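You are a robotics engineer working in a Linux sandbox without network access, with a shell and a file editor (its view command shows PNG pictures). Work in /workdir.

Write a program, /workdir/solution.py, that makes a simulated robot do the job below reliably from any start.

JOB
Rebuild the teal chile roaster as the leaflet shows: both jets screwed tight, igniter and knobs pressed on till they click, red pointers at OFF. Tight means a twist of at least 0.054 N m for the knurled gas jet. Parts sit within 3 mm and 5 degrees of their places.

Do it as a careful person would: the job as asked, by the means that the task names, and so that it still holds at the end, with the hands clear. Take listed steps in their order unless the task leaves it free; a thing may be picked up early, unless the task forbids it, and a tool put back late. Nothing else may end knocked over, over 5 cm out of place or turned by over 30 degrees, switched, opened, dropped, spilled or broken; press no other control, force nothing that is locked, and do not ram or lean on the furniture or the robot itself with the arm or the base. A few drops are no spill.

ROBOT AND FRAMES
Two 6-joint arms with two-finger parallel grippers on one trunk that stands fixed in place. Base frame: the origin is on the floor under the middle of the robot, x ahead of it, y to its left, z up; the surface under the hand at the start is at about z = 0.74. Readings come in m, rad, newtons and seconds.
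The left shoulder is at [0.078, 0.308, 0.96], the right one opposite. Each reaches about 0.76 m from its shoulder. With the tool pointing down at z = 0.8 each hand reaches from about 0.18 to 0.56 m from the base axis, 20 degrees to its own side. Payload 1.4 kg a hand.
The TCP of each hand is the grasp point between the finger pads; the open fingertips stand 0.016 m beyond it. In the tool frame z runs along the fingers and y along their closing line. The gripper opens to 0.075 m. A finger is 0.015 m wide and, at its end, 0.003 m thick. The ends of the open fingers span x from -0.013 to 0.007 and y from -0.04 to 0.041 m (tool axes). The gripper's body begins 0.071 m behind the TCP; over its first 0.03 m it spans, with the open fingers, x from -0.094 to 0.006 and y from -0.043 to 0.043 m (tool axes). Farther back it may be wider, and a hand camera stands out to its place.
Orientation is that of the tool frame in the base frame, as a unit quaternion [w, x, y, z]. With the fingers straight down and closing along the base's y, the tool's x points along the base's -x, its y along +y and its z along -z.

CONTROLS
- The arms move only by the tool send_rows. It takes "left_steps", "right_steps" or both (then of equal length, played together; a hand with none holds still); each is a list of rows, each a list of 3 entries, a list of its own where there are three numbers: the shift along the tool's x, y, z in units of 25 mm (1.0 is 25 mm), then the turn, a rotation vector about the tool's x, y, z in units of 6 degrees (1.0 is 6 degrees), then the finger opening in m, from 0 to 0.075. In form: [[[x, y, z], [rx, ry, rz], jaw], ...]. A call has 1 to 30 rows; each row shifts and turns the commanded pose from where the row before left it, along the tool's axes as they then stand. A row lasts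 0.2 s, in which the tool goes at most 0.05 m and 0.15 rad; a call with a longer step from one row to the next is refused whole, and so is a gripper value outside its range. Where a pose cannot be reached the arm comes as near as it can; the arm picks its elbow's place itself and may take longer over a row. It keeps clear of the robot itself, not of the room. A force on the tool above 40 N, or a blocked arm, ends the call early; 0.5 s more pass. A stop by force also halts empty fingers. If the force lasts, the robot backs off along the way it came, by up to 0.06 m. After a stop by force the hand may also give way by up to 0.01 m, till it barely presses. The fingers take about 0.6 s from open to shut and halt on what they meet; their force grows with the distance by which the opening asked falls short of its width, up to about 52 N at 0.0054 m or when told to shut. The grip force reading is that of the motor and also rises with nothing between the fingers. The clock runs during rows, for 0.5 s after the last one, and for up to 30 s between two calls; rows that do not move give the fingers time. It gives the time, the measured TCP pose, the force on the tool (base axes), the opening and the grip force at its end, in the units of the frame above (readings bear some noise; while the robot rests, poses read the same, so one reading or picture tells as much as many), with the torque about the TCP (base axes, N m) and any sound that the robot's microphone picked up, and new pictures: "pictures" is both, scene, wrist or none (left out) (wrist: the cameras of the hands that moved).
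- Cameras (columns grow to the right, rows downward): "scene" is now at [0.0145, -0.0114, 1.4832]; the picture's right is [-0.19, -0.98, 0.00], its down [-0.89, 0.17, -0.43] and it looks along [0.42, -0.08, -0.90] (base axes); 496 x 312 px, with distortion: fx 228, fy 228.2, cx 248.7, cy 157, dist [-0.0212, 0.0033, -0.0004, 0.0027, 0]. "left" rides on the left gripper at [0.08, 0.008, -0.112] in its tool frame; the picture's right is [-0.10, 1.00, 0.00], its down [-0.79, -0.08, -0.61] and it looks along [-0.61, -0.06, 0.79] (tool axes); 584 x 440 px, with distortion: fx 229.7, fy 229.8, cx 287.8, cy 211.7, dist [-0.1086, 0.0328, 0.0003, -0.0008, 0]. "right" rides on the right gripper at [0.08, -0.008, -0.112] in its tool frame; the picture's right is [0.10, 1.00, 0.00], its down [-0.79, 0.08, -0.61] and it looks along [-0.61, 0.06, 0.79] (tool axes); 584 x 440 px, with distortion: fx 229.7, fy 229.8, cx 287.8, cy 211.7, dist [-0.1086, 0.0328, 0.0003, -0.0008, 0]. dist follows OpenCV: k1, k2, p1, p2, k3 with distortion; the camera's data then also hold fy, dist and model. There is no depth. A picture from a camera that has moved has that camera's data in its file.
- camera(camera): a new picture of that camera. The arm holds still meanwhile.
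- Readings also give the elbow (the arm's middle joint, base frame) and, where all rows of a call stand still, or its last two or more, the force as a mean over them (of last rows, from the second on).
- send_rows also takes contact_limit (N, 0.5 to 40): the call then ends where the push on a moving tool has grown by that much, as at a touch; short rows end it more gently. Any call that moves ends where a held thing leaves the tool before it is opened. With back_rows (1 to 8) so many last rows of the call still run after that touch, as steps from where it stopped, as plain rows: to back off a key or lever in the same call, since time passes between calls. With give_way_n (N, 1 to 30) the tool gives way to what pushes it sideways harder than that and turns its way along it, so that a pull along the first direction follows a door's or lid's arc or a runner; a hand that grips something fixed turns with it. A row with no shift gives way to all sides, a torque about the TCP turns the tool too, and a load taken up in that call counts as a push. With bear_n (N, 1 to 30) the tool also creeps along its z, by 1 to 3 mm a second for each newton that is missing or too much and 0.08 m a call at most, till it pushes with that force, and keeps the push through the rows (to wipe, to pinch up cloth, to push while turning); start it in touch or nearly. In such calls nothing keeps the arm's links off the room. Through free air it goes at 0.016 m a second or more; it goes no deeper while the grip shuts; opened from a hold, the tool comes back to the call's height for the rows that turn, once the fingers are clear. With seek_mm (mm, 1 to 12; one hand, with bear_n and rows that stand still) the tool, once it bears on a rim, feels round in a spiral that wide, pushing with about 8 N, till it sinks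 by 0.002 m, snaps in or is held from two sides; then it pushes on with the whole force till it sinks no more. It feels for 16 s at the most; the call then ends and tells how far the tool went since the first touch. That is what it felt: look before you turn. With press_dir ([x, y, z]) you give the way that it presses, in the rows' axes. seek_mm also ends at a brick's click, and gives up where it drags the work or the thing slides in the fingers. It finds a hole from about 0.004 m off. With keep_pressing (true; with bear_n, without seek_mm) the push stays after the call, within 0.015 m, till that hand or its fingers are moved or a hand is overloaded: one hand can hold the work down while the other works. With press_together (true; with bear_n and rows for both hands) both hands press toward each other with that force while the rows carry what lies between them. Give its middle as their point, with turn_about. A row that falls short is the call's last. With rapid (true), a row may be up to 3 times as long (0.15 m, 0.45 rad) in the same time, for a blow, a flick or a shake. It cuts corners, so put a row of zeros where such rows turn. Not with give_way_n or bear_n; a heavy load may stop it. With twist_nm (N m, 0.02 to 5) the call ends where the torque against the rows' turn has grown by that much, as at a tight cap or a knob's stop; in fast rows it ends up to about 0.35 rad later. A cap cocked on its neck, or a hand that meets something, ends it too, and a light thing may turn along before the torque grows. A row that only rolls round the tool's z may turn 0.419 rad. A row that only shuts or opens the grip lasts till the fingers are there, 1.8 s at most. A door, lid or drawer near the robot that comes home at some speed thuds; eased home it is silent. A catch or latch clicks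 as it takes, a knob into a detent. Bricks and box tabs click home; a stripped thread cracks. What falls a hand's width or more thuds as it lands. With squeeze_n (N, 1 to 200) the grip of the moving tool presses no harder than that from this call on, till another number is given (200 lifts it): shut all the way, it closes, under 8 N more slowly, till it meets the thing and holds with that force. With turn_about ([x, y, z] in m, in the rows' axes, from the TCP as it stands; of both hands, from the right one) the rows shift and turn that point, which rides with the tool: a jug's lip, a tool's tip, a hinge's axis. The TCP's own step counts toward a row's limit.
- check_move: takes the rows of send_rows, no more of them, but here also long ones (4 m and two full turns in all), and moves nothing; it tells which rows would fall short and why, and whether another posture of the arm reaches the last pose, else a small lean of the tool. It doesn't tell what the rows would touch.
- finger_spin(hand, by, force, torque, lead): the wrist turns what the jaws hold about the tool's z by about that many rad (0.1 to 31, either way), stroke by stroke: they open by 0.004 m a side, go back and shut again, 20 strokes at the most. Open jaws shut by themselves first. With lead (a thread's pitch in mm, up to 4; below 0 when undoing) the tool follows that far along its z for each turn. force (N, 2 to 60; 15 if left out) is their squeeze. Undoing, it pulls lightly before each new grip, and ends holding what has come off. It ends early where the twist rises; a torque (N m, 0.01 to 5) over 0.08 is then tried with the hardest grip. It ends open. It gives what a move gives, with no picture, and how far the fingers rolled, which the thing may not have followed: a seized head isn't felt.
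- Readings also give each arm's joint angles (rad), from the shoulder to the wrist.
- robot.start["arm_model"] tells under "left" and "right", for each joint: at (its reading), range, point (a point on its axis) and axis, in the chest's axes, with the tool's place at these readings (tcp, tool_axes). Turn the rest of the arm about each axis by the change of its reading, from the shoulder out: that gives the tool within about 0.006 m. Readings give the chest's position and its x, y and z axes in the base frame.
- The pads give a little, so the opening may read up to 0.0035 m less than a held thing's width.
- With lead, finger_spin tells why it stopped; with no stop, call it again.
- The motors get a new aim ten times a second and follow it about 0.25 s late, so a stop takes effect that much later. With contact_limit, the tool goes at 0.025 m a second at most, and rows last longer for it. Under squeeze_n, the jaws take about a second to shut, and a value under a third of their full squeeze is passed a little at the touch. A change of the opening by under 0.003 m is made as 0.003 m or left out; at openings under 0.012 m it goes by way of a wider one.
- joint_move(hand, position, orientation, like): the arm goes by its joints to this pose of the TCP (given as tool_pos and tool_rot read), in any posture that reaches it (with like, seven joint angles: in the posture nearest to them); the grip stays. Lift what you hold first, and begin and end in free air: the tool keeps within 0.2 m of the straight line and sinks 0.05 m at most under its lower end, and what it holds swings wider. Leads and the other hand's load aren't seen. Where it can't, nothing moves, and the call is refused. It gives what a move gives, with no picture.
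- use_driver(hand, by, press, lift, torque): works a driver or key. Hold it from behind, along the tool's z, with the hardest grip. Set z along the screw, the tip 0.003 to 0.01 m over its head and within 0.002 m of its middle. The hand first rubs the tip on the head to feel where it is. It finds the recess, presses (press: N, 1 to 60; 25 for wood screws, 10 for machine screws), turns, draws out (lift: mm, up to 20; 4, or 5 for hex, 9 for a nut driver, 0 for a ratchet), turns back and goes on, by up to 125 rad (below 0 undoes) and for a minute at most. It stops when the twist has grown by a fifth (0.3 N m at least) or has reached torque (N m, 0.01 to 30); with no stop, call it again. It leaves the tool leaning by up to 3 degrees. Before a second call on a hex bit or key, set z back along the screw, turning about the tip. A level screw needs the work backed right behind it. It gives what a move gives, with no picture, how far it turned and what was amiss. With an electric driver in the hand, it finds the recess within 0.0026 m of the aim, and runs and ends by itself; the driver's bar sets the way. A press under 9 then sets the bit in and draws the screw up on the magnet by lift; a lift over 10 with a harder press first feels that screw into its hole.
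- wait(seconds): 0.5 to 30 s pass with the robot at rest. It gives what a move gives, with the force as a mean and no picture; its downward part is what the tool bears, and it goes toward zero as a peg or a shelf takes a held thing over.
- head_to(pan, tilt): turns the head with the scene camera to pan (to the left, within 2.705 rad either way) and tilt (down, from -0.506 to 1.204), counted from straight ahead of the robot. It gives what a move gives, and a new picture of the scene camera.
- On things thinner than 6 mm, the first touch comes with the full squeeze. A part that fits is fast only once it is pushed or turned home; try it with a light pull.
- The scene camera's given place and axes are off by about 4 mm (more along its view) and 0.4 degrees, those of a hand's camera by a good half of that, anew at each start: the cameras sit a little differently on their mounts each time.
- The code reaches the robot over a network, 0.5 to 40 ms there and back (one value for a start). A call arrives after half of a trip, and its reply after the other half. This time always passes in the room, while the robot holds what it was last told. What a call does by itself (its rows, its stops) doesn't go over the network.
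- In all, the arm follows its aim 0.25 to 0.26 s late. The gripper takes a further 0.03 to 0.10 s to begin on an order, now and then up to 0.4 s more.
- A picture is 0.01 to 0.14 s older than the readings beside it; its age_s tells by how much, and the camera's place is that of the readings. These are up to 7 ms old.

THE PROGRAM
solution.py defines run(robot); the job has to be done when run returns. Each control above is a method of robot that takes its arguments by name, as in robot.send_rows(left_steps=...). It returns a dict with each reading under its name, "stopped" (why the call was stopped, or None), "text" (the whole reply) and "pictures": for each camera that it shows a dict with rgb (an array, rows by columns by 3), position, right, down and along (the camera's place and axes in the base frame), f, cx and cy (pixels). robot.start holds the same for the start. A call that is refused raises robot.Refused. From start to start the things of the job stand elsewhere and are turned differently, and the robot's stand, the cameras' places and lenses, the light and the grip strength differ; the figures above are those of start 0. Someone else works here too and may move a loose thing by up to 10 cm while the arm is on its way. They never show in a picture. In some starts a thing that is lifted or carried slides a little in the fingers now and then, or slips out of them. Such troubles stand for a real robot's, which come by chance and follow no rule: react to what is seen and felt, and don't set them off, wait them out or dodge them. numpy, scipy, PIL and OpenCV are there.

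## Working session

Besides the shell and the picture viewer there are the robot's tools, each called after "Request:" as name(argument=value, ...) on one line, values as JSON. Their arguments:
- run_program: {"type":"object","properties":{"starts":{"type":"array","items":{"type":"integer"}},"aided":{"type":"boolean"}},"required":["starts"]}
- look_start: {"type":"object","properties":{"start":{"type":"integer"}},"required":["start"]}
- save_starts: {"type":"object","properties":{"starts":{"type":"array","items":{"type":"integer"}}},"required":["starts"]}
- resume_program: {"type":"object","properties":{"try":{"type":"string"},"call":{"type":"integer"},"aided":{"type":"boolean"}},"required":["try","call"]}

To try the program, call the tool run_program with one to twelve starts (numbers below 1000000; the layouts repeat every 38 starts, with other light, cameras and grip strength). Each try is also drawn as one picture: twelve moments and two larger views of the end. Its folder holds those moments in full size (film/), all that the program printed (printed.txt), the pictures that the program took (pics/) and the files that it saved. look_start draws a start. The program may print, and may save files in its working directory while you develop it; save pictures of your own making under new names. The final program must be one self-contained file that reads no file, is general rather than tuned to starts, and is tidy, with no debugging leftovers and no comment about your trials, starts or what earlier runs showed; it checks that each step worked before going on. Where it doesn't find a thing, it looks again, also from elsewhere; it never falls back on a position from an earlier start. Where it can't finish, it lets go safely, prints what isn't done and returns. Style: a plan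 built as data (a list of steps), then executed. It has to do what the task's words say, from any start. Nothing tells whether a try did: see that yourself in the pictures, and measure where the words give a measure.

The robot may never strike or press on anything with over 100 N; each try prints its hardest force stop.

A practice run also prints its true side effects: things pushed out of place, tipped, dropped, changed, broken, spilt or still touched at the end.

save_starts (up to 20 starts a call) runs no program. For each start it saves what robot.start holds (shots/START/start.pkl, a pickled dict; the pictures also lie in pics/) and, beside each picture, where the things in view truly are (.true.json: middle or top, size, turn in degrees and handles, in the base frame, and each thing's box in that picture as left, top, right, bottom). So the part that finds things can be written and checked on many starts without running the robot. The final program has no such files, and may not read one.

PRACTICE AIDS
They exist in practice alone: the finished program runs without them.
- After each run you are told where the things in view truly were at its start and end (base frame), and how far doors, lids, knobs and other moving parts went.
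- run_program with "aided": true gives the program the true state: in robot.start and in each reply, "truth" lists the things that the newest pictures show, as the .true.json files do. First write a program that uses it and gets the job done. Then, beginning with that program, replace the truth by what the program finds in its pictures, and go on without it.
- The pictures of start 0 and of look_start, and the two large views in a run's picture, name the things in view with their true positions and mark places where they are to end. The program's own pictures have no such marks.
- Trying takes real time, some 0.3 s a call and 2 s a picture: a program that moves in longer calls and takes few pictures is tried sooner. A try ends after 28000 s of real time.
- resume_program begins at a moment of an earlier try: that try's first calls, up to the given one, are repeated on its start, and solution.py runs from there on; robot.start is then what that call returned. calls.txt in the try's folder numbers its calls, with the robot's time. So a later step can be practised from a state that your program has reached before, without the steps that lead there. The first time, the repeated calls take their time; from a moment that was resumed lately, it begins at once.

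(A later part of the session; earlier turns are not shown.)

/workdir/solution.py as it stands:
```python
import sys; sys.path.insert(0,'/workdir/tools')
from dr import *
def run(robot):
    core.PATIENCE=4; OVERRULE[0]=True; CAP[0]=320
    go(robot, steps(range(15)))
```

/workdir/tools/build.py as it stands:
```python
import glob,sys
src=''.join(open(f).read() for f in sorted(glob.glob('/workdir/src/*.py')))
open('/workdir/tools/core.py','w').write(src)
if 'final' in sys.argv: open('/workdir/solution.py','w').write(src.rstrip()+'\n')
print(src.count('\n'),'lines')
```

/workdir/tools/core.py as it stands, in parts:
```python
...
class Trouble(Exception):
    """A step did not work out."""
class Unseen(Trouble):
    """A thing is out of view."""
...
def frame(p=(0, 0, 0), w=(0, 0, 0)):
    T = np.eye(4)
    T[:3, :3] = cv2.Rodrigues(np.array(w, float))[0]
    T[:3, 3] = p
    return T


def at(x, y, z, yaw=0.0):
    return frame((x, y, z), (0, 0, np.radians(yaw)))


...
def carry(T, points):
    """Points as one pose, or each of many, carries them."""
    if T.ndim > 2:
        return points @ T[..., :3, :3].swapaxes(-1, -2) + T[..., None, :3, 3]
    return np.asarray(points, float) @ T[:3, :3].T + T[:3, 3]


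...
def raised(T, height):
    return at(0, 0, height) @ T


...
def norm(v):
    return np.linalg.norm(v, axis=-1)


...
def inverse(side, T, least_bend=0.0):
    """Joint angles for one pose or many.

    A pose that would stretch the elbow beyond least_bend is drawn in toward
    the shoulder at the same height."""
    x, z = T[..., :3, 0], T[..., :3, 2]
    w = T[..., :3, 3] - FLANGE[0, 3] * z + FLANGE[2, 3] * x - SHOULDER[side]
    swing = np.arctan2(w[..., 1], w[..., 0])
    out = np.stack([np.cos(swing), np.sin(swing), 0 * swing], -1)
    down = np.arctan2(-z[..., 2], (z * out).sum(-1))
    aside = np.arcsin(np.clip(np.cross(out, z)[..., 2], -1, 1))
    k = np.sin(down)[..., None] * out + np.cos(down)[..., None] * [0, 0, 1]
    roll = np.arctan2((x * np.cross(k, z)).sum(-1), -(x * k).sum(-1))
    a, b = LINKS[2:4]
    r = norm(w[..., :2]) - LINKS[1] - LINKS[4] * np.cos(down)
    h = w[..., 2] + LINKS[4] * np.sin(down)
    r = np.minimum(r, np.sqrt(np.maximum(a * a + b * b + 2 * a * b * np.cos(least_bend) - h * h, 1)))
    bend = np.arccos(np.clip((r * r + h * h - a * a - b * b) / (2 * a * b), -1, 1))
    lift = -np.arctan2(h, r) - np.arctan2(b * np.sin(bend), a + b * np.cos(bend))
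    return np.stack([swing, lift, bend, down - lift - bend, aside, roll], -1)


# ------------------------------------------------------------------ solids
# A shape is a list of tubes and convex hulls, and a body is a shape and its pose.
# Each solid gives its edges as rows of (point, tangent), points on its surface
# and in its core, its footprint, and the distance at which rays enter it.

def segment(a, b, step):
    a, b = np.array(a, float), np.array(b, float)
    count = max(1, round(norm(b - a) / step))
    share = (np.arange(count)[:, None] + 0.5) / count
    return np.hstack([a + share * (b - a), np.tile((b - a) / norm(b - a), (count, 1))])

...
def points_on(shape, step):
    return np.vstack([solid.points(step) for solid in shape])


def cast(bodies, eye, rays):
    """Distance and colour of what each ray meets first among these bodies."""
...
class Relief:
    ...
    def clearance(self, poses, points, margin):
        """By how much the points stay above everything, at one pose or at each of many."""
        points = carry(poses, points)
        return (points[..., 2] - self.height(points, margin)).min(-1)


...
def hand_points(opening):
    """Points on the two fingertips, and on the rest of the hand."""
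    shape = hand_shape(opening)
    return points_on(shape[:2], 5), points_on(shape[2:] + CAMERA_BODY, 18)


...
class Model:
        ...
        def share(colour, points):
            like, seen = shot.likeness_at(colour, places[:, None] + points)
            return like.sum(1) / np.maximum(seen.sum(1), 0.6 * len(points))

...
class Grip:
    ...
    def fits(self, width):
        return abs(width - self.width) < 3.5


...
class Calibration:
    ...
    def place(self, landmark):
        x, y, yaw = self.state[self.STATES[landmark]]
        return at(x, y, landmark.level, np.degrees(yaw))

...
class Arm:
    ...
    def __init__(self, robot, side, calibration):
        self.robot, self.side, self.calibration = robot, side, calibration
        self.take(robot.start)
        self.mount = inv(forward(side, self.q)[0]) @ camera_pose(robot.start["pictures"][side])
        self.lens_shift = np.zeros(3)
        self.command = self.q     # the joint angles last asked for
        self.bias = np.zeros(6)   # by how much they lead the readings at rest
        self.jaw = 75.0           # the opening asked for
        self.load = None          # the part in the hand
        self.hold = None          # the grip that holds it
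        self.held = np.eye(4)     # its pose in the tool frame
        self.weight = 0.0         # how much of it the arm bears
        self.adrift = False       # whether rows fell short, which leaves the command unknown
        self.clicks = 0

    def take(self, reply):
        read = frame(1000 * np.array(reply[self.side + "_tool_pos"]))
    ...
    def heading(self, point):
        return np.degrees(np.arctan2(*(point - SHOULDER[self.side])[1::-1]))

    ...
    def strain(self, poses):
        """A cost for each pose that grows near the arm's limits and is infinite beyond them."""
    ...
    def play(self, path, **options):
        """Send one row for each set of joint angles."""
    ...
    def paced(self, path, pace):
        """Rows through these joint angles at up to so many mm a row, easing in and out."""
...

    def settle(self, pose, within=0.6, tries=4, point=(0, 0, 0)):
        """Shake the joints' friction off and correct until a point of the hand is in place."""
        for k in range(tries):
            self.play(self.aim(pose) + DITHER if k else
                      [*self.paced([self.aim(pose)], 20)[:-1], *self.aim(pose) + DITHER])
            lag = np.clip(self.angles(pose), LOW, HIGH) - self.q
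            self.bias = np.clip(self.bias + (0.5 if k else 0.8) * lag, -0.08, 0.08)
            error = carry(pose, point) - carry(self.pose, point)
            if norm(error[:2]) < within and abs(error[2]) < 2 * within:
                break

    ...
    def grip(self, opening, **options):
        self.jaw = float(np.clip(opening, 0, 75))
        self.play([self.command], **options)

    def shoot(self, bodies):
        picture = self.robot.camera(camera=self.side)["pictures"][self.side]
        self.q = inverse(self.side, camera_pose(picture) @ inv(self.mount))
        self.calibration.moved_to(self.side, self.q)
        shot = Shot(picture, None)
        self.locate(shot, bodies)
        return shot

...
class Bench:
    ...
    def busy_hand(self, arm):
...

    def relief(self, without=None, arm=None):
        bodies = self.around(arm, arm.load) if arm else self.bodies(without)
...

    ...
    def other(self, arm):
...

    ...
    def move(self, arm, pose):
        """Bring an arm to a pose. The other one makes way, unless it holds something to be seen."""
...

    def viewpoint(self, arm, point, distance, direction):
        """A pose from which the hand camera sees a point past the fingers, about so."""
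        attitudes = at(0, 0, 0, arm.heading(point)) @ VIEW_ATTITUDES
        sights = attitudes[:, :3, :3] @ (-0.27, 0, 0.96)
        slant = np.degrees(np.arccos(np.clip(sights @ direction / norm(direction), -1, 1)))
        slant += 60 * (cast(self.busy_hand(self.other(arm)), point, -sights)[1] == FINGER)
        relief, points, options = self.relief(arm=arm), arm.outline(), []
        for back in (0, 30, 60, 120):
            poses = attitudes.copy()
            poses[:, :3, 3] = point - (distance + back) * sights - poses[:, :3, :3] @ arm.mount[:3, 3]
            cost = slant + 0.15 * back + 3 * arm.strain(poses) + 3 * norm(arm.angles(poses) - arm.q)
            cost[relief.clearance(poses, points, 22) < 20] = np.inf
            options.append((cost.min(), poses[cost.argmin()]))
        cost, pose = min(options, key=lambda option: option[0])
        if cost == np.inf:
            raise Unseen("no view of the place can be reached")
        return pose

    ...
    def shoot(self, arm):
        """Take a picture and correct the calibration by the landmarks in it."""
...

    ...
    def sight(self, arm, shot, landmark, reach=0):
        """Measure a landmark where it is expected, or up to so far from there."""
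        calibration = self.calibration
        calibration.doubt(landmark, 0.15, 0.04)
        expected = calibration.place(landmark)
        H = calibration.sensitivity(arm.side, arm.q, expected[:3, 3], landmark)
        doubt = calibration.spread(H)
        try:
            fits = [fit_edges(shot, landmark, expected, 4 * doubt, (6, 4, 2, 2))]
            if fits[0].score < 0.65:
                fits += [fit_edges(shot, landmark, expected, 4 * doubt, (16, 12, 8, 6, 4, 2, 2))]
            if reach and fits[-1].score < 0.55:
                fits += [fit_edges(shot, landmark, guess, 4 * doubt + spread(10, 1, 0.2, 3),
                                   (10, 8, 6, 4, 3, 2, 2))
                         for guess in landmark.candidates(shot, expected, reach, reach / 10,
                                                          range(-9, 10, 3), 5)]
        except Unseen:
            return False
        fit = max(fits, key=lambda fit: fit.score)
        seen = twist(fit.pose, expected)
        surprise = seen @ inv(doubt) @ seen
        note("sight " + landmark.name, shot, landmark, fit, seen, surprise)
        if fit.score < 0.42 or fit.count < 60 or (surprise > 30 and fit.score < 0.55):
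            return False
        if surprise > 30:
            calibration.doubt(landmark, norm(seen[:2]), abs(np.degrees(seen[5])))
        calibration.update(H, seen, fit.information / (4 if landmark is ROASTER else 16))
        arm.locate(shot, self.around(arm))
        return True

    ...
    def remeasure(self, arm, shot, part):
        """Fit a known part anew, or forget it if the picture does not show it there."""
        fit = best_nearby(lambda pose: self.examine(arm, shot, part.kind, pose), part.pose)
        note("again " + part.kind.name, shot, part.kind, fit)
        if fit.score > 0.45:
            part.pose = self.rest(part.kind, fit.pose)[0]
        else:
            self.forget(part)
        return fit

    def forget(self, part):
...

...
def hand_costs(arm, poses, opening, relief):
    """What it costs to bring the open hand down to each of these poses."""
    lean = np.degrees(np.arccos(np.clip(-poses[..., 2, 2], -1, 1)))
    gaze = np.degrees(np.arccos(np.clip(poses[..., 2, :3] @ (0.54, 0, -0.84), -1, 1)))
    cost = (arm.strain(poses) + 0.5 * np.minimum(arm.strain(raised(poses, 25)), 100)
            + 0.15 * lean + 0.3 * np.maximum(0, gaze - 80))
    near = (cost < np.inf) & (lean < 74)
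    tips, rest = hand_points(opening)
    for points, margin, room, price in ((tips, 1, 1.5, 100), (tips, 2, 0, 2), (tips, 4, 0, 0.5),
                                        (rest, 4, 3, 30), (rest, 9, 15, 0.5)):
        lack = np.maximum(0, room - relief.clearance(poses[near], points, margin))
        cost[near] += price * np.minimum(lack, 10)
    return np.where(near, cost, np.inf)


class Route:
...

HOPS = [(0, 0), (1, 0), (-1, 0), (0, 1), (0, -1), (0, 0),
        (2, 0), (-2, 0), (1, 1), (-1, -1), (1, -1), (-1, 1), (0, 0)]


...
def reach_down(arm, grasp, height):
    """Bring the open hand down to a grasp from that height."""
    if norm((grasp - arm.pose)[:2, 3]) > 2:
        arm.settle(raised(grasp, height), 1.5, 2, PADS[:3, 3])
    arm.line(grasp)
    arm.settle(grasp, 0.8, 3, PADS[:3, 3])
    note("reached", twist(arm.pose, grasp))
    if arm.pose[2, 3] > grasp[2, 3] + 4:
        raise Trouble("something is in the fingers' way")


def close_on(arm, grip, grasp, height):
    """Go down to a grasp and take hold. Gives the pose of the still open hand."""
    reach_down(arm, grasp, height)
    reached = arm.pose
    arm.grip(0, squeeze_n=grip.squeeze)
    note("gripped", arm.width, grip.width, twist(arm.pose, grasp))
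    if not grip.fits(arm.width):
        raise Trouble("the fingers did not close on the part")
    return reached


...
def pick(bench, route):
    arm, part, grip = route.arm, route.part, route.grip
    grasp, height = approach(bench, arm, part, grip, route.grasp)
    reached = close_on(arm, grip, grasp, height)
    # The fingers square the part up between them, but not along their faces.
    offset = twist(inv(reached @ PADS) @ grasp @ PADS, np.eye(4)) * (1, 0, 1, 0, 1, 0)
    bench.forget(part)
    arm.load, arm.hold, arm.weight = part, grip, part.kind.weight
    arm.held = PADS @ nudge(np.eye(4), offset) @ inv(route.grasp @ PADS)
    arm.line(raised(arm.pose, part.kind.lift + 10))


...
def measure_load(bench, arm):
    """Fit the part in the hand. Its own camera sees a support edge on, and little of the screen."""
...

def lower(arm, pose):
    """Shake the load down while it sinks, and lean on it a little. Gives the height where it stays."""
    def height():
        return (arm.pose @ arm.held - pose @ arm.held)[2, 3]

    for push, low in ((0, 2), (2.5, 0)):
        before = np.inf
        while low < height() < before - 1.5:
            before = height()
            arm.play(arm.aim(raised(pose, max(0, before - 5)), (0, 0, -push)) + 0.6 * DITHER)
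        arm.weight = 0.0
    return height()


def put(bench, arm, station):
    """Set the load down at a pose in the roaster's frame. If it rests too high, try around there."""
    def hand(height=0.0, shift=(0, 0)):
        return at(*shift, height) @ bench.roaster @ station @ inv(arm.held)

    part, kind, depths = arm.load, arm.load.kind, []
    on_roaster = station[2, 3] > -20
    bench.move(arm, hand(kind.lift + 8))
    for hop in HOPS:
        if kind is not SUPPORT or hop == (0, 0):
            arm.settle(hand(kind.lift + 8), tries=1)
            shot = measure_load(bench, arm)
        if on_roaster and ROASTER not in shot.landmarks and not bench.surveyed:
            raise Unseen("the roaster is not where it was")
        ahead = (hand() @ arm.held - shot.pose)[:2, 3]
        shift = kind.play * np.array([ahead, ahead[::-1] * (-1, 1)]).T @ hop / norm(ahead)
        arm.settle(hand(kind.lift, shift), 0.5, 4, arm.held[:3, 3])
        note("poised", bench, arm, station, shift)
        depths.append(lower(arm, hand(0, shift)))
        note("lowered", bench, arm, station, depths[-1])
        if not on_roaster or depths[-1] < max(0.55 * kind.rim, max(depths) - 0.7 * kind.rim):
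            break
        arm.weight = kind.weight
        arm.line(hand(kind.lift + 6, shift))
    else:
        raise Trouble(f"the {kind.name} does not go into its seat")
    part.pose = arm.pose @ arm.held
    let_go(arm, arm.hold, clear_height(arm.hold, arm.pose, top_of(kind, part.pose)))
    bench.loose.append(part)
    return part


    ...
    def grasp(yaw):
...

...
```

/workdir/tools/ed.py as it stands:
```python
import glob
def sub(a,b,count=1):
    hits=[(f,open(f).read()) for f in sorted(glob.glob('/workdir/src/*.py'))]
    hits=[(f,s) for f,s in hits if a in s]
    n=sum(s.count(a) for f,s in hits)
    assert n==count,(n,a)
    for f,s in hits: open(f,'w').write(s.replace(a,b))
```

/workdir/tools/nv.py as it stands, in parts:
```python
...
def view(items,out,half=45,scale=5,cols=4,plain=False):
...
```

```bash
cd /workdir/tools; python - <<'E'
from ed import sub
# A
sub("""    return points_on(shape[:2], 5), points_on(shape[2:] + CAMERA_BODY, 18)""",
"""    return points_on(shape[:2], 5), np.vstack([points_on(shape[2:4], 8), points_on(shape[4:] + CAMERA_BODY, 16)])""")
# B
sub("""    return np.stack([swing, lift, bend, down - lift - bend, aside, roll], -1)

""","""    return np.stack([swing, lift, bend, down - lift - bend, aside, roll], -1)


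def skeleton(side, T):
    \"\"\"Points along the middle of an arm, from its elbow to its fingers, for one pose or many.\"\"\"
    q = inverse(side, T)
    swing, slopes = q[..., :1], np.cumsum(q[..., 1:4], -1)
    out, drop = (np.cumsum(LINKS[2:5] * share(slopes), -1) for share in (np.cos, np.sin))
    joints = np.stack([(LINKS[1] + out) * np.cos(swing), (LINKS[1] + out) * np.sin(swing), -drop], -1)
    joints = np.concatenate([SHOULDER[side] + joints, carry(T, np.array([(-44, 0, -70), (0, 0, 0)]))], -2)
    return np.concatenate(np.linspace(joints[..., :-1, :], joints[..., 1:, :], 5), -2)

""")
sub("""            cost[relief.clearance(poses, points, 22) < 20] = np.inf
            options""","""            if other.load:
                gap = norm(skeleton(arm.side, poses)[:, :, None] - skeleton(other.side, other.pose)).min((1, 2))
                cost += np.where(gap < 150, np.inf, 0.4 * np.maximum(0, 180 - gap))
            cost[relief.clearance(poses, points, 22) < 20] = np.inf
            options""")
sub("""        attitudes = at(0, 0, 0, arm.heading(point)) @ VIEW_ATTITUDES
""","""        other, attitudes = self.other(arm), at(0, 0, 0, arm.heading(point)) @ VIEW_ATTITUDES
""")
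sub("cast(self.busy_hand(self.other(arm)), point, -sights)","cast(self.busy_hand(other), point, -sights)")
# C
sub("""    def settle(self, pose, within=0.6, tries=4, point=(0, 0, 0)):
        \"\"\"Shake the joints' friction off and correct until a point of the hand is in place.\"\"\"
        for k in range(tries):
            self.play(self.aim(pose) + DITHER if k else
                      [*self.paced([self.aim(pose)], 20)[:-1], *self.aim(pose) + DITHER])
""","""    def shake(self, q, size=1.0):
        \"\"\"Ask for these joint angles, and shake the joints' friction off.\"\"\"
        lead = self.paced([q], 20)[:-1] if abs(q - self.command).max() > 0.025 else []
        self.play([*lead, *q + size * DITHER])

    def settle(self, pose, within=0.6, tries=4, point=(0, 0, 0)):
        \"\"\"Correct until a point of the hand is in place.\"\"\"
        for k in range(tries):
            self.shake(self.aim(pose))
""")
sub("arm.play(arm.aim(raised(pose, max(0, before - 5)), (0, 0, -push)) + 0.6 * DITHER)","arm.shake(arm.aim(raised(pose, max(0, before - 5)), (0, 0, -push)), 0.6)")
# D
sub("""        if fit.score < 0.42 or fit.count < 60 or (surprise > 30 and fit.score < 0.55):""",
"""        if fit.count < 60 or fit.score < np.interp(surprise, (8, 15, 30, 31), (0.32, 0.42, 0.42, 0.55)):""")
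sub("""        if fit.score > 0.45:
            part.pose = self.rest""","""        if fit.score > (0.3 if norm((fit.pose - part.pose)[:3, 3]) < 4 else 0.45):
            part.pose = self.rest""")
sub("""    reached = close_on(arm, grip, grasp, height)
""","""    bench.forget(part)
    reached = close_on(arm, grip, grasp, height)
""")
sub("""(1, 0, 1, 0, 1, 0)
    bench.forget(part)
""","""(1, 0, 1, 0, 1, 0)
""")
E
grep -n "sight" /workdir/src/*.py | head -20; cat /workdir/tools/nv.py
```

```text
/workdir/src/80_bench.py:83:        sights = attitudes[:, :3, :3] @ (-0.27, 0, 0.96)
/workdir/src/80_bench.py:84:        slant = np.degrees(np.arccos(np.clip(sights @ direction / norm(direction), -1, 1)))
/workdir/src/80_bench.py:85:        slant += 60 * (cast(self.busy_hand(other), point, -sights)[1] == FINGER)
/workdir/src/80_bench.py:89:            poses[:, :3, 3] = point - (distance + back) * sights - poses[:, :3, :3] @ arm.mount[:3, 3]
/workdir/src/80_bench.py:111:        shot.landmarks = [landmark for landmark in LANDMARKS if self.sight(arm, shot, landmark)]
/workdir/src/80_bench.py:117:    def sight(self, arm, shot, landmark, reach=0):
/workdir/src/80_bench.py:138:        note("sight " + landmark.name, shot, landmark, fit, seen, surprise)
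/workdir/src/80_bench.py:150:            if ROASTER in shot.landmarks or self.sight(arm, shot, ROASTER, 55):
/workdir/src/80_bench.py:172:        raise Trouble(f"the {missing[0].name} is not in sight")
"""nv.py run start out n1,n2.. [tagprefix] [half] : crops of fits"""
import sys; sys.path.insert(0,'/workdir/tools')
from dr import *
def model_of(tag): return next((m for m in (*KINDS,*LANDMARKS) if tag.endswith(m.name)),None)
def view(items,out,half=45,scale=5,cols=4,plain=False):
    ims=[];lab=[]
    for n in items:
        m=model_of(n['tag']); s=reshot(n); c=carry(n['pose'],middle(m)) if isinstance(m,Kind) else n['pose'][:3,3]
        if plain: ims.append(crop(big(s,scale),s,c,half,scale)[...,::-1]); lab.append('')
        ims.append(crop(wire(s,m.shape,n['pose'],scale,step=1.5),s,c,half,scale)[...,::-1]); lab.append(f"#{n['n']} {n['tag']}")
    cv2.imwrite('/workdir/v/'+out,mont(ims,cols,1,lab))
def pickn(run,start,calls,pre=('inspect','load','again')):
    return [n for n in notes(run,start) if n['n'] in calls and n['tag'].startswith(pre)]
if __name__=='__main__':
    a=sys.argv; half=int(a[5]) if len(a)>5 else 45
    view(pickn(int(a[1]),'start'+a[2],list(map(int,a[3].split(','))),tuple(a[4].split(',')) if len(a)>4 else ('inspect','load','again')),'a.png',half,max(1,round(200/half)),plain=len(a)>6)
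```

```bash
cd /workdir/tools; python - <<'E'
from ed import sub
sub("""        self.clicks = 0
""","""        self.clicks = 0
        self.failures = []        # poses of the hand that did not work
""")
sub("""            + 0.15 * lean + 0.3 * np.maximum(0, gaze - 80))
""","""            + 0.15 * lean + 0.3 * np.maximum(0, gaze - 80))
    for pose in arm.failures:
        cost += np.interp(norm(carry(poses, HAND_CORNERS) - carry(pose, HAND_CORNERS)).max(-1), (20, 45), (30, 0))
""")
sub("""    if arm.pose[2, 3] > grasp[2, 3] + 4:
""","""    if arm.pose[2, 3] > grasp[2, 3] + 4:
        arm.failures.append(grasp)
""")
sub("""    if not grip.fits(arm.width):
        raise Trouble("the fingers did not close on the part")
""","""    if not grip.fits(arm.width):
        arm.failures.append(grasp)
        raise Trouble("the fingers did not close on the part")
""")
sub("""    else:
        raise Trouble(f"the {kind.name} does not go into its seat")
""","""    else:
        arm.failures.append(hand())
        raise Trouble(f"the {kind.name} does not go into its seat")
""")
sub("""HOPS = [(0, 0), (1, 0), (-1, 0), (0, 1), (0, -1), (0, 0),
        (2, 0), (-2, 0), (1, 1), (-1, -1), (1, -1), (-1, 1), (0, 0)]
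""","""# Where to try around a seat, in units of its play, along and across the camera's view.
HOPS = ([(0, 0), (1.2, 0), (-1.2, 0), (0.6, 1), (-0.6, -1), (0.6, -1), (-0.6, 1)],
        [(0, 0), (2.4, 0), (-2.4, 0), (1.8, 1), (-1.8, -1), (1.8, -1), (-1.8, 1), (0, 2), (0, -2)])
""")
sub("""    bench.move(arm, hand(kind.lift + 8))
    for hop in HOPS:
        if kind is not SUPPORT or hop == (0, 0):
            arm.settle(hand(kind.lift + 8), tries=1)
            shot = measure_load(bench, arm)
        if on_roaster and ROASTER not in shot.landmarks and not bench.surveyed:
            raise Unseen("the roaster is not where it was")
""","""    for hop in itertools.chain(*HOPS):
        if hop == (0, 0):
            shot = take_aim(bench, arm, hand(kind.lift + 8), kind.aside * on_roaster)
        if on_roaster and ROASTER not in shot.landmarks and not bench.surveyed:
            raise Unseen("the roaster is not where it was")
""")
sub("""def lower(arm, pose):""","""def take_aim(bench, arm, pose, aside):
    \"\"\"Bring the load to a pose and take a picture. Measure the load so far to the side of there.\"\"\"
    poses = np.array([frame(way * np.cross(pose[:3, 0] - pose[:3, 2], (0, 0, aside)) / norm((pose[:2, 0] - pose[:2, 2])))
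                      @ pose for way in (1, -1)])
    spot = poses[arm.strain(poses).argmin()]
    if norm((spot - arm.pose)[:3, 3]) > 12:
        bench.move(arm, spot)
    arm.settle(spot, tries=1)
    shot = measure_load(bench, arm)
    if aside:
        arm.settle(pose, tries=1)
        return bench.shoot(arm)
    return shot


def lower(arm, pose):""")
E
python - <<'E'
import sys; sys.path.insert(0,'/workdir/tools')
E
cd /workdir; python tools/lg.py 44 19 1 380 512 | cut -c1-200 | head -70
```

```text
##### 044_start19
#380 ===== seat_part press in the igniter real 563 cpu 15
#380 route 0.00 right (497.9 -178.2 753.0 | yaw 0.9 tilt 0.0) (497.2 -176.9 783.0 | yaw 0.0 tilt 0.0)
#384 again igniter s0.58 n40 | err [-2.5 -2.3 -0. ] tilt 0
#390 gripped 10.80 10.60 (0.1 -0.8 -0.1 | -0.0 0.1 -0.1)
#394 load igniter s0.45 n22 (1.7 -0.3 0.3 | 0.4 0.1 0.0) | err [-2.2 -0.2 1.8] rel [-0.6 -1.7 1.8] true [-74.2 0.3 19. ] tilt 0
#398 poised (0.3 -0.5 11.3 | -0.2 -0.0 -0.1) [0. 0.] w10.8 bend 1.22
#400 lowered (0.3 0.4 9.5 | 0.1 -0.3 -0.0) 9.46 w10.8 bend 1.23
#403 load igniter s0.43 n20 (-0.4 0.1 -0.1 | -0.1 -0.8 0.0) | err [-1.8 -0.2 2.5] rel [-0.4 -1.6 2.5] true [-75.7 3.6 18. ] tilt 0
#407 poised (-0.7 1.1 10.5 | -0.1 -0.1 -0.0) [-1. 1.1] w10.8 bend 1.21
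#409 lowered (-0.4 1.0 9.8 | 0.2 -0.2 -0.1) 9.84 w10.8 bend 1.22
#412 load igniter s0.53 n42 (3.8 -0.6 1.0 | -0.1 0.1 -0.1) | err [ 0.9 -2.5 0.6] rel [ 2.1 -4.3 0.6] true [-75. 1.4 17. ] tilt 1
#415 poised (1.0 -0.9 12.0 | 0.1 0.0 -0.1) [ 1. -1.1] w10.8 bend 1.21
#418 lowered (1.7 0.4 9.1 | 0.5 -0.5 0.1) 9.06 w10.8 bend 1.23
#421 load igniter s0.67 n21 (-3.4 0.6 -0.7 | -0.1 -0.5 0.3) | err [-1.7 -0.2 1.6] rel [-0.3 -1.8 1.6] true [-78.6 5. 20. ] tilt 1
#423 poised (-1.4 -0.8 11.2 | -0.1 -0.1 -0.2) [-1.1 -1. ] w10.8 bend 1.23
#425 lowered (-0.2 0.2 9.4 | 0.3 -0.4 0.1) 9.39 w10.8 bend 1.24
#428 load igniter s0.36 n20 (-0.6 0.1 -0.1 | -0.0 -0.7 0.0) | err [-1.6 0.3 2.1] rel [-0.1 -1.3 2.1] true [-75.7 3.6 18. ] tilt 1
#431 poised (1.2 0.9 10.3 | -0.1 0.1 -0.1) [1.1 1.1] w10.8 bend 1.21
#433 lowered (1.5 1.4 9.3 | 0.2 -0.1 0.1) 9.29 w10.8 bend 1.22
#436 load igniter s0.43 n21 (-0.7 0.0 -0.1 | 0.0 -0.7 0.0) | err [-1.4 0.1 1.7] rel [ 0.1 -1.6 1.7] true [-75.7 3.6 19. ] tilt 1
#440 poised (0.8 0.6 12.4 | 0.1 -0.1 0.2) [0. 0.] w10.8 bend 1.21
#443 lowered (1.1 1.9 9.5 | 0.5 -0.3 0.1) 9.50 w10.8 bend 1.22
#446 load igniter s0.44 n39 (1.3 -0.2 0.5 | -0.6 -0.5 -0.1) | err [-1.2 -1.2 1.3] rel [ 0.2 -2.8 1.3] true [-74.9 2.4 18. ] tilt 2
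#450 poised (-2.5 3.1 10.5 | -0.2 -0.0 0.4) [-2.1 2.1] w10.8 bend 1.21
#452 lowered (-1.9 3.5 9.1 | 0.4 -0.2 -0.0) 9.07 w10.8 bend 1.22
#455 load igniter s0.46 n44 (2.0 -0.3 0.7 | -0.3 -0.8 -0.2) | err [ 0.6 -2.7 1.2] rel [ 1.7 -4.6 1.2] true [-76.6 4.7 19. ] tilt 2
#456 poised (1.6 -2.6 11.1 | -0.0 0.2 0.0) [ 2. -2.2] w10.8 bend 1.22
#459 lowered (2.1 -1.7 8.8 | 0.3 -0.4 0.0) 8.84 w10.8 bend 1.23
#462 load igniter s0.46 n45 (-0.3 -0.1 0.1 | 0.1 -0.7 -0.0) | err [ 0.5 -1.7 1. ] rel [ 1.8 -3.6 1. ] true [-76.6 4.7 19. ] tilt 3
#466 poised (-1.9 1.3 11.1 | 0.2 -0.1 -0.1) [-2.1 0.1] w10.8 bend 1.20
#469 lowered (-1.4 1.9 8.9 | 0.3 -0.3 0.4) 8.93 w10.8 bend 1.21
#472 load igniter s0.48 n45 (-0.1 -0.1 0.1 | 0.1 -1.0 0.0) | err [ 0.9 -2.6 1.2] rel [ 2. -4.5 1.2] true [-76.4 5.7 20. ] tilt 4
#476 poised (2.2 -0.6 11.3 | -0.1 -0.1 -0.1) [ 2.1 -0.1] w10.8 bend 1.18
#479 lowered (1.6 0.3 8.7 | 0.2 -0.2 0.3) 8.67 w10.8 bend 1.20
#482 load igniter s0.50 n36 (-1.3 0.2 -0.5 | -0.0 0.6 0.1) | err [-0.3 -1.9 1. ] rel [ 0.9 -3.5 1. ] true [-78.4 6. 19. ] tilt 5
#486 poised (-0.3 2.0 9.8 | -0.1 0.1 0.1) [0.1 2.1] w10.8 bend 1.19
#488 lowered (0.1 2.0 9.2 | 0.2 -0.1 -0.0) 9.19 w10.8 bend 1.20
#491 load igniter s0.61 n39 (0.7 -0.0 0.3 | -0.1 -0.7 -0.0) | err [ 0.7 -2.6 0.6] rel [ 1.8 -4.2 0.6] true [-76.6 4.7 20. ] tilt 4
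#494 poised (-0.2 -1.8 11.1 | -0.1 -0.0 -0.1) [-0.1 -2.1] w10.8 bend 1.20
#497 lowered (-0.2 -1.2 8.8 | -0.0 -0.3 0.3) 8.83 w10.8 bend 1.21
#500 load igniter s0.55 n42 (-0.0 -0.1 0.1 | 0.0 -0.7 -0.0) | err [ 1.2 -1.9 0.6] rel [ 2.4 -3.8 0.6] true [-77.6 4.8 21. ] tilt 5
#504 poised (0.2 0.9 11.4 | 0.1 -0.1 -0.1) [0. 0.] w10.8 bend 1.18
#507 lowered (0.5 1.1 8.8 | 0.5 -0.3 0.1) 8.78 w10.8 bend 1.20
#508 TROUBLE the igniter does not go into its seat
```

```bash
cd /workdir/tools; python - <<'E'
from ed import sub
sub("""    poses = np.array([frame(way * np.cross(pose[:3, 0] - pose[:3, 2], (0, 0, aside)) / norm((pose[:2, 0] - pose[:2, 2])))
                      @ pose for way in (1, -1)])
    spot = poses[arm.strain(poses).argmin()]
    if norm((spot - arm.pose)[:3, 3]) > 12:
""","""    spot = min((pose @ at(0, y, 0) for y in (aside, -aside)), key=arm.strain)
    if norm((spot - arm.pose)[:3, 3]) > 12:
""")
sub("""    enough: float = 1.2 ""","""    aside: float = 0.0          # so far beside its seat, it stands out against what is behind it
    enough: float = 1.2 """)
sub("lift=11, play=1.5, rim=6, rests","lift=12, play=1.5, rim=7, aside=24, rests")
sub("lift=11, weight=0.8, rim=6)","lift=11, weight=0.8, rim=6, aside=85)")
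sub("""# Where to try around a seat, in units of its play, along and across the camera's view.
HOPS = ([(0, 0), (1.2, 0), (-1.2, 0), (0.6, 1), (-0.6, -1), (0.6, -1), (-0.6, 1)],
        [(0, 0), (2.4, 0), (-2.4, 0), (1.8, 1), (-1.8, -1), (1.8, -1), (-1.8, 1), (0, 2), (0, -2)])
""","""# Where to try around a seat, in units of its play, along and across the camera's view.
HOPS = [(0, 0), (1.2, 0), (-1.2, 0), (0.6, 1), (-0.6, -1), (0.6, -1), (-0.6, 1),
        (0, 0), (2.4, 0), (-2.4, 0), (1.8, 1), (-1.8, -1), (1.8, -1), (-1.8, 1), (0, 2), (0, -2)]
""")
sub("for hop in itertools.chain(*HOPS):","for hop in HOPS:")
E
cd /workdir; python tools/build.py; cd tools; time python t_watch.py 0 5 9 15 18 23 26; time python fake.py 0 15 16 18 19 21
```

```text
2088 lines
0 y-53  r d359 el34 face34 v0.9| l d359 el19 face43 v0.9| r d359 el26 face28 v0.9| r d359 el29 face34 v0.9| r d359 el38 face13 v0.9|
5 y-4  r d299 el24 face37 v0.9| l d359 el31 face31 v0.9| r d359 el31 face29 v0.9| r d299 el24 face37 v0.9| r d359 el43 face13 v0.9|
9 y-2  r d359 el34 face9 v0.9| r d299 el24 face37 v0.9| r d359 el31 face29 v0.9| r d359 el38 face7 v1.0| l d359 el31 face28 v0.9|
15 y-16  r d359 el39 face40 v0.9| l d359 el31 face30 v0.9| r d359 el31 face31 v0.9| r d359 el39 face40 v0.9| r d359 el36 face2 v0.9|
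18 y-100  r d359 el46 face18 v0.9| l d359 el19 face48 v0.9| r d359 el21 face24 v1.0| r d359 el46 face18 v0.9| r d359 el38 face10 v0.9|
23 y-106  r d359 el38 face9 v0.9| r d359 el29 face28 v0.9| r d359 el26 face23 v1.0| r d359 el38 face7 v0.9| l d359 el19 face45 v0.9|
26 y104  r d359 el36 face8 v0.9| l d359 el21 face26 v1.0| r d359 el19 face47 v0.9| r d359 el36 face8 v0.9| l d359 el38 face12 v0.9| r d359 el36 face8 v0.9|
0 0Ra0/1.1>0 0Ra0/1.1>0 0Rc0/1.1>0 20La45/0.9>45 20La45/0.9>45 0La0/1.2>0 10La25/1.0>25 1La0/1.8>0 33Ra5/1.1>5+La0/1.4>0 7Ra5/1.0>5 7Ra15/1.3>15 4Ra10/1.0>10 4La10/1.4>10 5La10/1.3>10 112Ra-29/0.6>-29 t5
15 0Ra0/1.3>0 0Ra0/1.3>0 0Rc0/1.2>0 15La40/1.1>40 18La45/1.0>45 0La0/1.5>0 2La0/1.0>0 0La0/1.8>0 30Ra0/1.3>0+La0/1.5>0 5Ra0/1.3>0 5Ra0/1.2>0 0Ra0/1.2>0 4La10/1.6>10 8Lb20/1.3>20 14Ra-21/0.8>-21 t5
16 0Ra0/1.3>0 0Ra0/1.3>0 0Rc0/1.2>0 24La50/0.9>50 14La35/1.0>35 0La0/1.4>0 5La-5/0.9>-5 0La0/2.0>0 30Ra0/1.3>0+La0/1.6>0 5Ra0/1.2>0 5Ra0/1.2>0 0Ra0/1.2>0 17La-10/1.6>-10 19La25/1.5>25 14Ra18/0.8>18 t6
18 0Ra0/1.4>0 0Ra0/1.1>0 24Rb45/2.3>-45 19La45/0.9>45 27La50/0.9>50 0La0/1.1>0 11La-20/1.0>-20 9La-20/1.0>-20 63Ra0/1.2>0+La0/1.1>0 8Ra-5/1.0>-5 5Ra0/1.1>0 1Ra0/1.0>0 4La10/1.7>10 29La0/1.3>0+Ra10/1.2>10 24Ra-21/0.7>-21 t8
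19 2Ra0/1.1>0 5Ra-5/1.0>-5 0Rc0/1.1>0 36La50/0.8>50 32La50/0.9>50 0La0/1.2>0 9La25/1.1>25 9La20/1.0>20 32Ra5/1.0>5+La0/1.5>0 7Ra5/1.0>5 17Ra5/1.0>5 3Ra5/1.0>5 9La10/1.4>10 7Lb20/1.6>20 110Ra-29/0.6>-29 t5
21 0Ra0/1.4>0 0Ra0/1.1>0 0Rc0/1.3>0 16La40/1.0>40 13La35/1.0>35 0La0/1.5>0 6La-10/1.0>-10 3La-5/2.1>-5 36Ra0/1.3>0+La0/1.3>0 5Ra0/1.2>0 5Ra0/1.2>0 0Ra0/1.1>0 23La25/1.9>25 23La25/2.1>25 13Ra-21/0.9>-21 t5
real	0m15.952s
user	0m15.729s
sys	0m0.364s

real	0m33.752s
user	0m32.459s
sys	0m1.444s
```

```bash
cd /workdir; python tools/lg.py 44 8 1 865 900 | cut -c1-220; python tools/lg.py 44 19 1 1226 1326 | cut -c1-220; python tools/lg.py 44 21 1 890 926 | cut -c1-220
```

```text
##### 044_start8
#865 ===== seat_part lay the screen on the supports real 1480 cpu 48
#865 route 162.74 right (674.5 -221.9 740.0 | yaw -89.4 tilt 0.0) (675.9 -344.9 766.0 | yaw -89.4 tilt 27.0)
#869 again roasting screen s0.62 n189 | err [ 3.7 -3.6 6.2] tilt 0 dyaw -0.8
#873 gripped 19.20 19.00 (0.4 0.4 0.8 | 0.0 -0.3 -0.0)
#877 load roasting screen s0.11 n213 (-0.2 0.7 -9.6 | 1.3 -4.5 -0.6) | err [-58.3 51.5 56. ] rel [-51.8 58.1 56. ] true [ 100.2 -122.8 101. ] tilt 65 dyaw 54.9
#880 load roasting screen s0.19 n471 (-2.9 -7.0 -3.0 | 0.2 -3.6 10.0) | err [-53.2 52.2 52.3] rel [-46.4 58.5 52.3] true [ 100.4 -121.8 101. ] tilt 65 dyaw 46.6
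#885 poised (57.8 -30.7 59.8 | -5.2 -15.8 -7.6) [0. 0.] w20.2 bend 1.61
#887 ** send_rows stopped in row 4 (right hand): the held thing left the tool; the commanded pose is now the measured one
#887 TROUBLE the right arm stopped: stopped in row 4 (right hand): the held thing left the tool; the commanded pose is now the measured one
##### 044_start19
#1226 ===== seat_part lay the screen on the supports real 2418 cpu 56
#1226 route 120.91 right (669.2 -218.2 740.0 | yaw -90.3 tilt 0.0) (668.5 -341.2 766.0 | yaw -130.4 tilt 28.7)
#1229 again roasting screen s0.66 n162 | err [-1.9 -1.8 2.5] tilt 0 dyaw -0.9
#1234 gripped 19.20 19.00 (0.2 0.3 -1.2 | 0.1 0.3 0.1)
#1238 load roasting screen s0.29 n138 (0.4 4.4 -21.3 | 0.8 -9.4 -2.1) | err [-77.4 76.5 60.2] tilt 60 dyaw 80.2
#1241 load roasting screen s0.13 n431 (0.2 0.9 4.8 | -1.0 2.0 -1.3) | err [-61.2 75.5 49. ] tilt 60 dyaw 72.3
#1243 ** send_rows stopped in row 12 (right hand): the held thing left the tool; the commanded pose is now the measured one
#1243 TROUBLE the right arm stopped: stopped in row 12 (right hand): the held thing left the tool; the commanded pose is now the measured one
#1263 route 1.29 right (446.6 -171.7 760.8 | yaw -147.3 tilt 8.6) (340.2 -237.2 774.6 | yaw -67.0 tilt 8.6)
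#1266 sight roaster s0.43 n77 (1.7 1.5 -1.3 | -0.5 -0.2 -0.1) 5.09 | err (-2.4 1.7 0.0 | 0.0 0.0 -0.4)
#1266 again roasting screen s0.59 n266 | err [-1.4 -3. 1.5] tilt 11 dyaw 1.6
#1271 gripped 19.40 19.00 (-1.3 -0.2 0.1 | -0.1 0.1 -0.1)
#1274 ** send_rows stopped in row 1 (right hand): the held thing left the tool; the commanded pose is now the measured one
#1274 TROUBLE the right arm stopped: stopped in row 1 (right hand): the held thing left the tool; the commanded pose is now the measured one
#1294 route 7.56 right (329.4 -188.5 740.0 | yaw -169.0 tilt 0.0) (208.7 -212.1 766.0 | yaw 11.0 tilt 10.0)
#1297 again roasting screen s0.54 n163 | err [-2. -3.3 0.4] tilt 0 dyaw -1.0
#1301 gripped 18.60 19.00 (-0.6 0.1 -0.2 | 0.1 0.0 0.0)
#1305 load roasting screen s0.45 n241 (1.9 -0.8 12.0 | -0.5 5.6 0.4) | err [-0.5 2. 4. ] rel [2.1 0.4 4. ] true [ 1.3 -30.5 84. ] tilt 7 dyaw -1.0
#1308 load roasting screen s0.72 n447 (-1.5 1.4 3.6 | -0.9 2.4 -0.3) | err [-1.8 3.8 1.6] rel [1.1 2.3 1.6] true [ 1.3 -30.5 84. ] tilt 7 dyaw -0.8
#1313 poised (-0.4 -0.0 12.5 | -0.3 0.0 -0.1) [0. 0.] w18.4 bend 1.18
#1317 lowered (-0.8 1.6 1.4 | 0.3 0.2 -0.1) 1.42 w18.4 bend 1.21
#1323 inspect roasting screen s0.62 n421 | err [-5.5 2.1 3.6] rel [-3. 1.2 3.6] true [ -1.7 -37.1 70. ] tilt 0 dyaw -3.5
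#1326 inspect roasting screen s0.59 n417 | err [-3.1 1.4 1.9] rel [-0.8 0.1 1.9] true [ -1.7 -37.1 70. ] tilt 0 dyaw -1.2
#1326 confirm [-2.2 -1.8 1. ] 0.87 -0.62
#1326 verdict False True [-1.7 -1.6 -0.5] 0
#1326 ===== stand_back real 2646 cpu 71
##### 044_start21
#890 ===== seat_part lay the screen on the supports real 1511 cpu 58
#890 route 14.17 right (617.0 -325.4 740.0 | yaw -90.3 tilt 0.0) (616.4 -448.4 766.0 | yaw -148.1 tilt 20.5)
#893 again roasting screen s0.67 n126 | err [ 1. -4.1 1.2] tilt 0 dyaw 0.2
#900 gripped 18.60 19.00 (0.5 0.2 -1.2 | -0.2 -0.0 0.1)
#904 load roasting screen s0.61 n211 (-0.2 -1.0 1.0 | -1.3 0.9 0.4) | err [ 2.4 -0.8 2.9] rel [ 0.2 -0.2 2.9] true [ 1.3 -32.5 92. ] tilt 1 dyaw -0.7
#907 load roasting screen s0.66 n373 (-1.8 0.5 0.8 | 1.4 0.2 0.2) | err [2. 1. 1.9] rel [-0.2 1.6 1.9] true [ 1.3 -32.5 92. ] tilt 1 dyaw -0.7
#911 poised (0.3 0.3 14.2 | 0.1 0.2 -0.0) [0. 0.] w18.6 bend 1.81
#917 lowered (-1.4 0.4 1.0 | 0.1 0.4 -0.0) 0.97 w18.6 bend 1.85
#923 inspect roasting screen s0.65 n442 | err [ 1.8 -1.2 2.6] rel [ 0.6 -0.4 2.6] true [ -2.8 -36.5 70. ] tilt 0 dyaw -0.1
#926 inspect roasting screen s0.58 n410 | err [ 1.7 -2.6 0.9] rel [ 0.7 -1.6 0.9] true [ -2.8 -36.5 70. ] tilt 0 dyaw 0.1
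#926 confirm [-2.6 -2.4 0.8] 0.66 0.74
#926 verdict False True [-2.8 -1. -0.5] 0
#926 ===== stand_back real 1582 cpu 62
```

```bash
cd /workdir/tools; python /tmp/sk.py | grep -v " ok " | head -40; python /tmp/sk.py | grep " ok " | sort -k5 -n | head -30
```

```text
043_start9 101 meet the other fing-hand 125 fing-link 125 hand-link 127 fing-fore 127
043_start9 105 meet the other fing-hand 121 fing-link 121 hand-link 123 fing-fore 123
043_start9 107 meet the other fing-hand 121 fing-link 121 hand-link 123 fing-fore 123
043_start9 109 meet the other fing-hand 119 fing-link 119 fing-fore 120 hand-fore 120
043_start9 117 meet the other fing-hand 110 fing-link 110 fing-fore 112 hand-fore 112
043_start9 119 meet the other fing-hand 110 fing-link 110 fing-fore 111 hand-fore 112
043_start9 121 meet the other fing-hand 110 fing-link 110 fing-fore 112 hand-fore 112
043_start9 123 meet the other fing-hand 110 fing-link 110 fing-fore 112 hand-fore 113
043_start9 125 meet the other fing-hand 112 fing-link 112 fing-fore 116 hand-fore 116
043_start9 127 meet the other fing-hand 112 fing-link 113 fing-fore 118 hand-fore 118
043_start9 131 meet the other fing-hand 126 fing-link 126 hand-link 126 fing-fore 127
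043_start9 133 meet the other fing-hand 123 fing-link 123 hand-link 123 fing-fore 124
044_start15 616 meet the other fing-link 128 hand-link 128 fing-fore 130 hand-fore 130
044_start15 647 near the other fing-fing 156 hand-fing 156 hand-hand 166 link-fing 166
044_start15 654 meet the other hand-fing 131 fing-fing 131 link-fing 143 hand-hand 145
044_start15 708 meet the other fing-hand 123 fing-fing 123 fing-link 143 hand-hand 145
044_start16 684 meet the other fing-hand 130 fing-fing 130 fing-link 144 hand-hand 144
044_start16 760 meet the other fing-hand 123 fing-link 123 hand-link 123 fing-fore 125
044_start19 795 meet the other hand-fore 141 hand-link 141 link-fore 141 link-link 141
044_start19 868 meet the other fing-fing 124 fing-hand 124 hand-hand 142 fing-link 143
044_start19 943 meet the other hand-fore 146 hand-link 146 link-fore 146 link-link 146
044_start21 589 meet the other fing-cam 113 fing-fing 117 fing-hand 125 hand-cam 129
044_start21 620 meet the other hand-fing 120 link-fing 121 link-hand 127 fore-fing 130
044_start21 655 meet the other fing-hand 115 fing-link 118 fing-fing 135 hand-link 140
044_start21 701 meet the other fing-cam 112 fing-fing 117 fing-hand 125 hand-cam 129
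044_start8 591 meet the other fing-link 127 hand-link 127 fing-fore 129 hand-fore 129
044_start8 623 near the other fing-fing 140 hand-fing 140 link-fing 160 hand-hand 160
044_start8 630 meet the other fing-fing 121 hand-fing 121 link-fing 145 hand-hand 145
044_start18 786 ok             fing-cam 80 hand-cam 104 fing-hand 145 fing-fing 145
044_start16 601 ok             fing-cam 81 hand-cam 99 fing-fing 122 fing-hand 122
044_start16 724 ok             fing-cam 81 hand-cam 100 fing-hand 123 fing-fing 123
044_start18 691 ok             fing-cam 81 hand-cam 107 fing-hand 145 fing-fing 145
043_start28 186 ok             fing-fing 90 fing-cam 110 cam-cam 119 fing-hand 128
044_start8 715 ok             fing-cam 95 hand-cam 122 fing-fing 156 fing-hand 160
043_start25 224 ok             fing-fing 98 fing-cam 136 fing-hand 147 cam-cam 157
044_start19 908 ok             fing-cam 104 hand-cam 132 fing-fing 142 fing-hand 146
044_start21 737 ok             fing-fing 104 fing-hand 106 fing-cam 132 fing-link 141
043_start14 193 ok             fing-cam 107 fing-fing 115 fing-hand 135 cam-cam 144
044_start8 666 ok             fing-hand 108 fing-fing 108 fing-link 128 hand-hand 132
044_start19 827 ok             hand-fing 111 fing-fing 112 link-fing 132 hand-hand 136
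043_start36 194 ok             fing-cam 116 fing-fing 124 fing-hand 137 cam-cam 158
044_start18 749 ok             fing-hand 116 fing-fing 116 fing-link 137 hand-hand 140
044_start8 751 ok             fing-hand 122 fing-fing 124 fing-link 143 hand-hand 154
044_start16 641 ok             hand-fing 128 link-fing 132 fing-fing 141 link-hand 142
044_start18 824 ok             fing-fing 128 fing-hand 128 fing-link 166 hand-hand 173
044_start19 1307 ok             fing-hand 128 fing-link 128 hand-link 130 hand-hand 133
044_start18 993 ok             fing-hand 129 fing-link 129 hand-link 130 hand-hand 131
044_start18 716 ok             hand-fing 131 link-fing 132 link-hand 136 fore-fing 139
044_start19 1240 ok             fing-hand 133 fing-link 133 hand-hand 137 hand-link 137
044_start21 906 ok             fing-hand 149 fing-fing 154 fing-link 160 fing-fore 205
044_start16 961 ok             fing-fing 155 fing-hand 155 fing-link 183 hand-hand 203
044_start8 879 ok             fing-hand 158 fing-link 161 fing-fing 162 hand-hand 163
043_start25 116 ok             up-cam 169 cam-cam 192 fing-cam 248 up-fing 255
```

```bash
cd /workdir/tools; python - <<'E'
from ed import sub
sub("carry(T, np.array([(-44, 0, -70), (0, 0, 0)]))","carry(T, np.array([(-35, 0, -55)]))")
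sub("from its elbow to its fingers, for one","from its elbow to its gripper, for one")
sub("""                cost += np.where(gap < 150, np.inf, 0.4 * np.maximum(0, 180 - gap))
""","""                cost[gap < ARMS_APART] = np.inf
""")
sub("""VIEW_ATTITUDES = np""","""ARMS_APART = 145.0    # the robot keeps the middles of its arms about so far from each other
VIEW_ATTITUDES = np""")
sub("for back in (0, 30, 60, 120):","for back in range(0, 121, 30):")
E
cd /workdir; python tools/build.py; cd tools; time python t_watch.py 0 5 9 15 18 23 26
```

```text
2089 lines
0 y-53  r d299 el36 face25 v0.9| l d359 el36 face33 v0.9| r d329 el31 face27 v0.9| r d329 el34 face34 v0.9| r d269 el38 face3 v0.9|
5 y-4  r d329 el39 face37 v0.9| l d359 el36 face31 v0.9| r d329 el31 face29 v0.9| r d329 el39 face37 v0.9| r d239 el31 face6 v0.9|
9 y-2  r d299 el38 face13 v0.9| r d329 el46 face25 v0.9| r d359 el36 face28 v0.9| r d299 el38 face7 v1.0| l d329 el31 face28 v0.9|
15 y-16  r d329 el46 face28 v0.9| l d359 el36 face29 v0.9| r d359 el36 face30 v0.9| r d329 el46 face28 v0.9| r d239 el43 face10 v0.9|
18 y-100  r d299 el41 face19 v0.9| l d329 el24 face48 v0.9| r d329 el26 face24 v1.0| r d329 el46 face18 v0.9| r d269 el34 face1 v0.9|
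23 y-106  r d299 el38 face1 v0.9| r d329 el34 face28 v0.9| r d299 el26 face23 v1.0| r d299 el34 face8 v1.0| l d329 el24 face45 v0.9|
26 y104  r d269 el38 face3 v0.9| l d299 el21 face26 v1.0| r d329 el24 face47 v0.9| r d239 el43 face4 v0.9| l d269 el34 face1 v0.9| r d239 el43 face4 v0.9|
real	0m16.268s
user	0m16.064s
sys	0m0.372s
```

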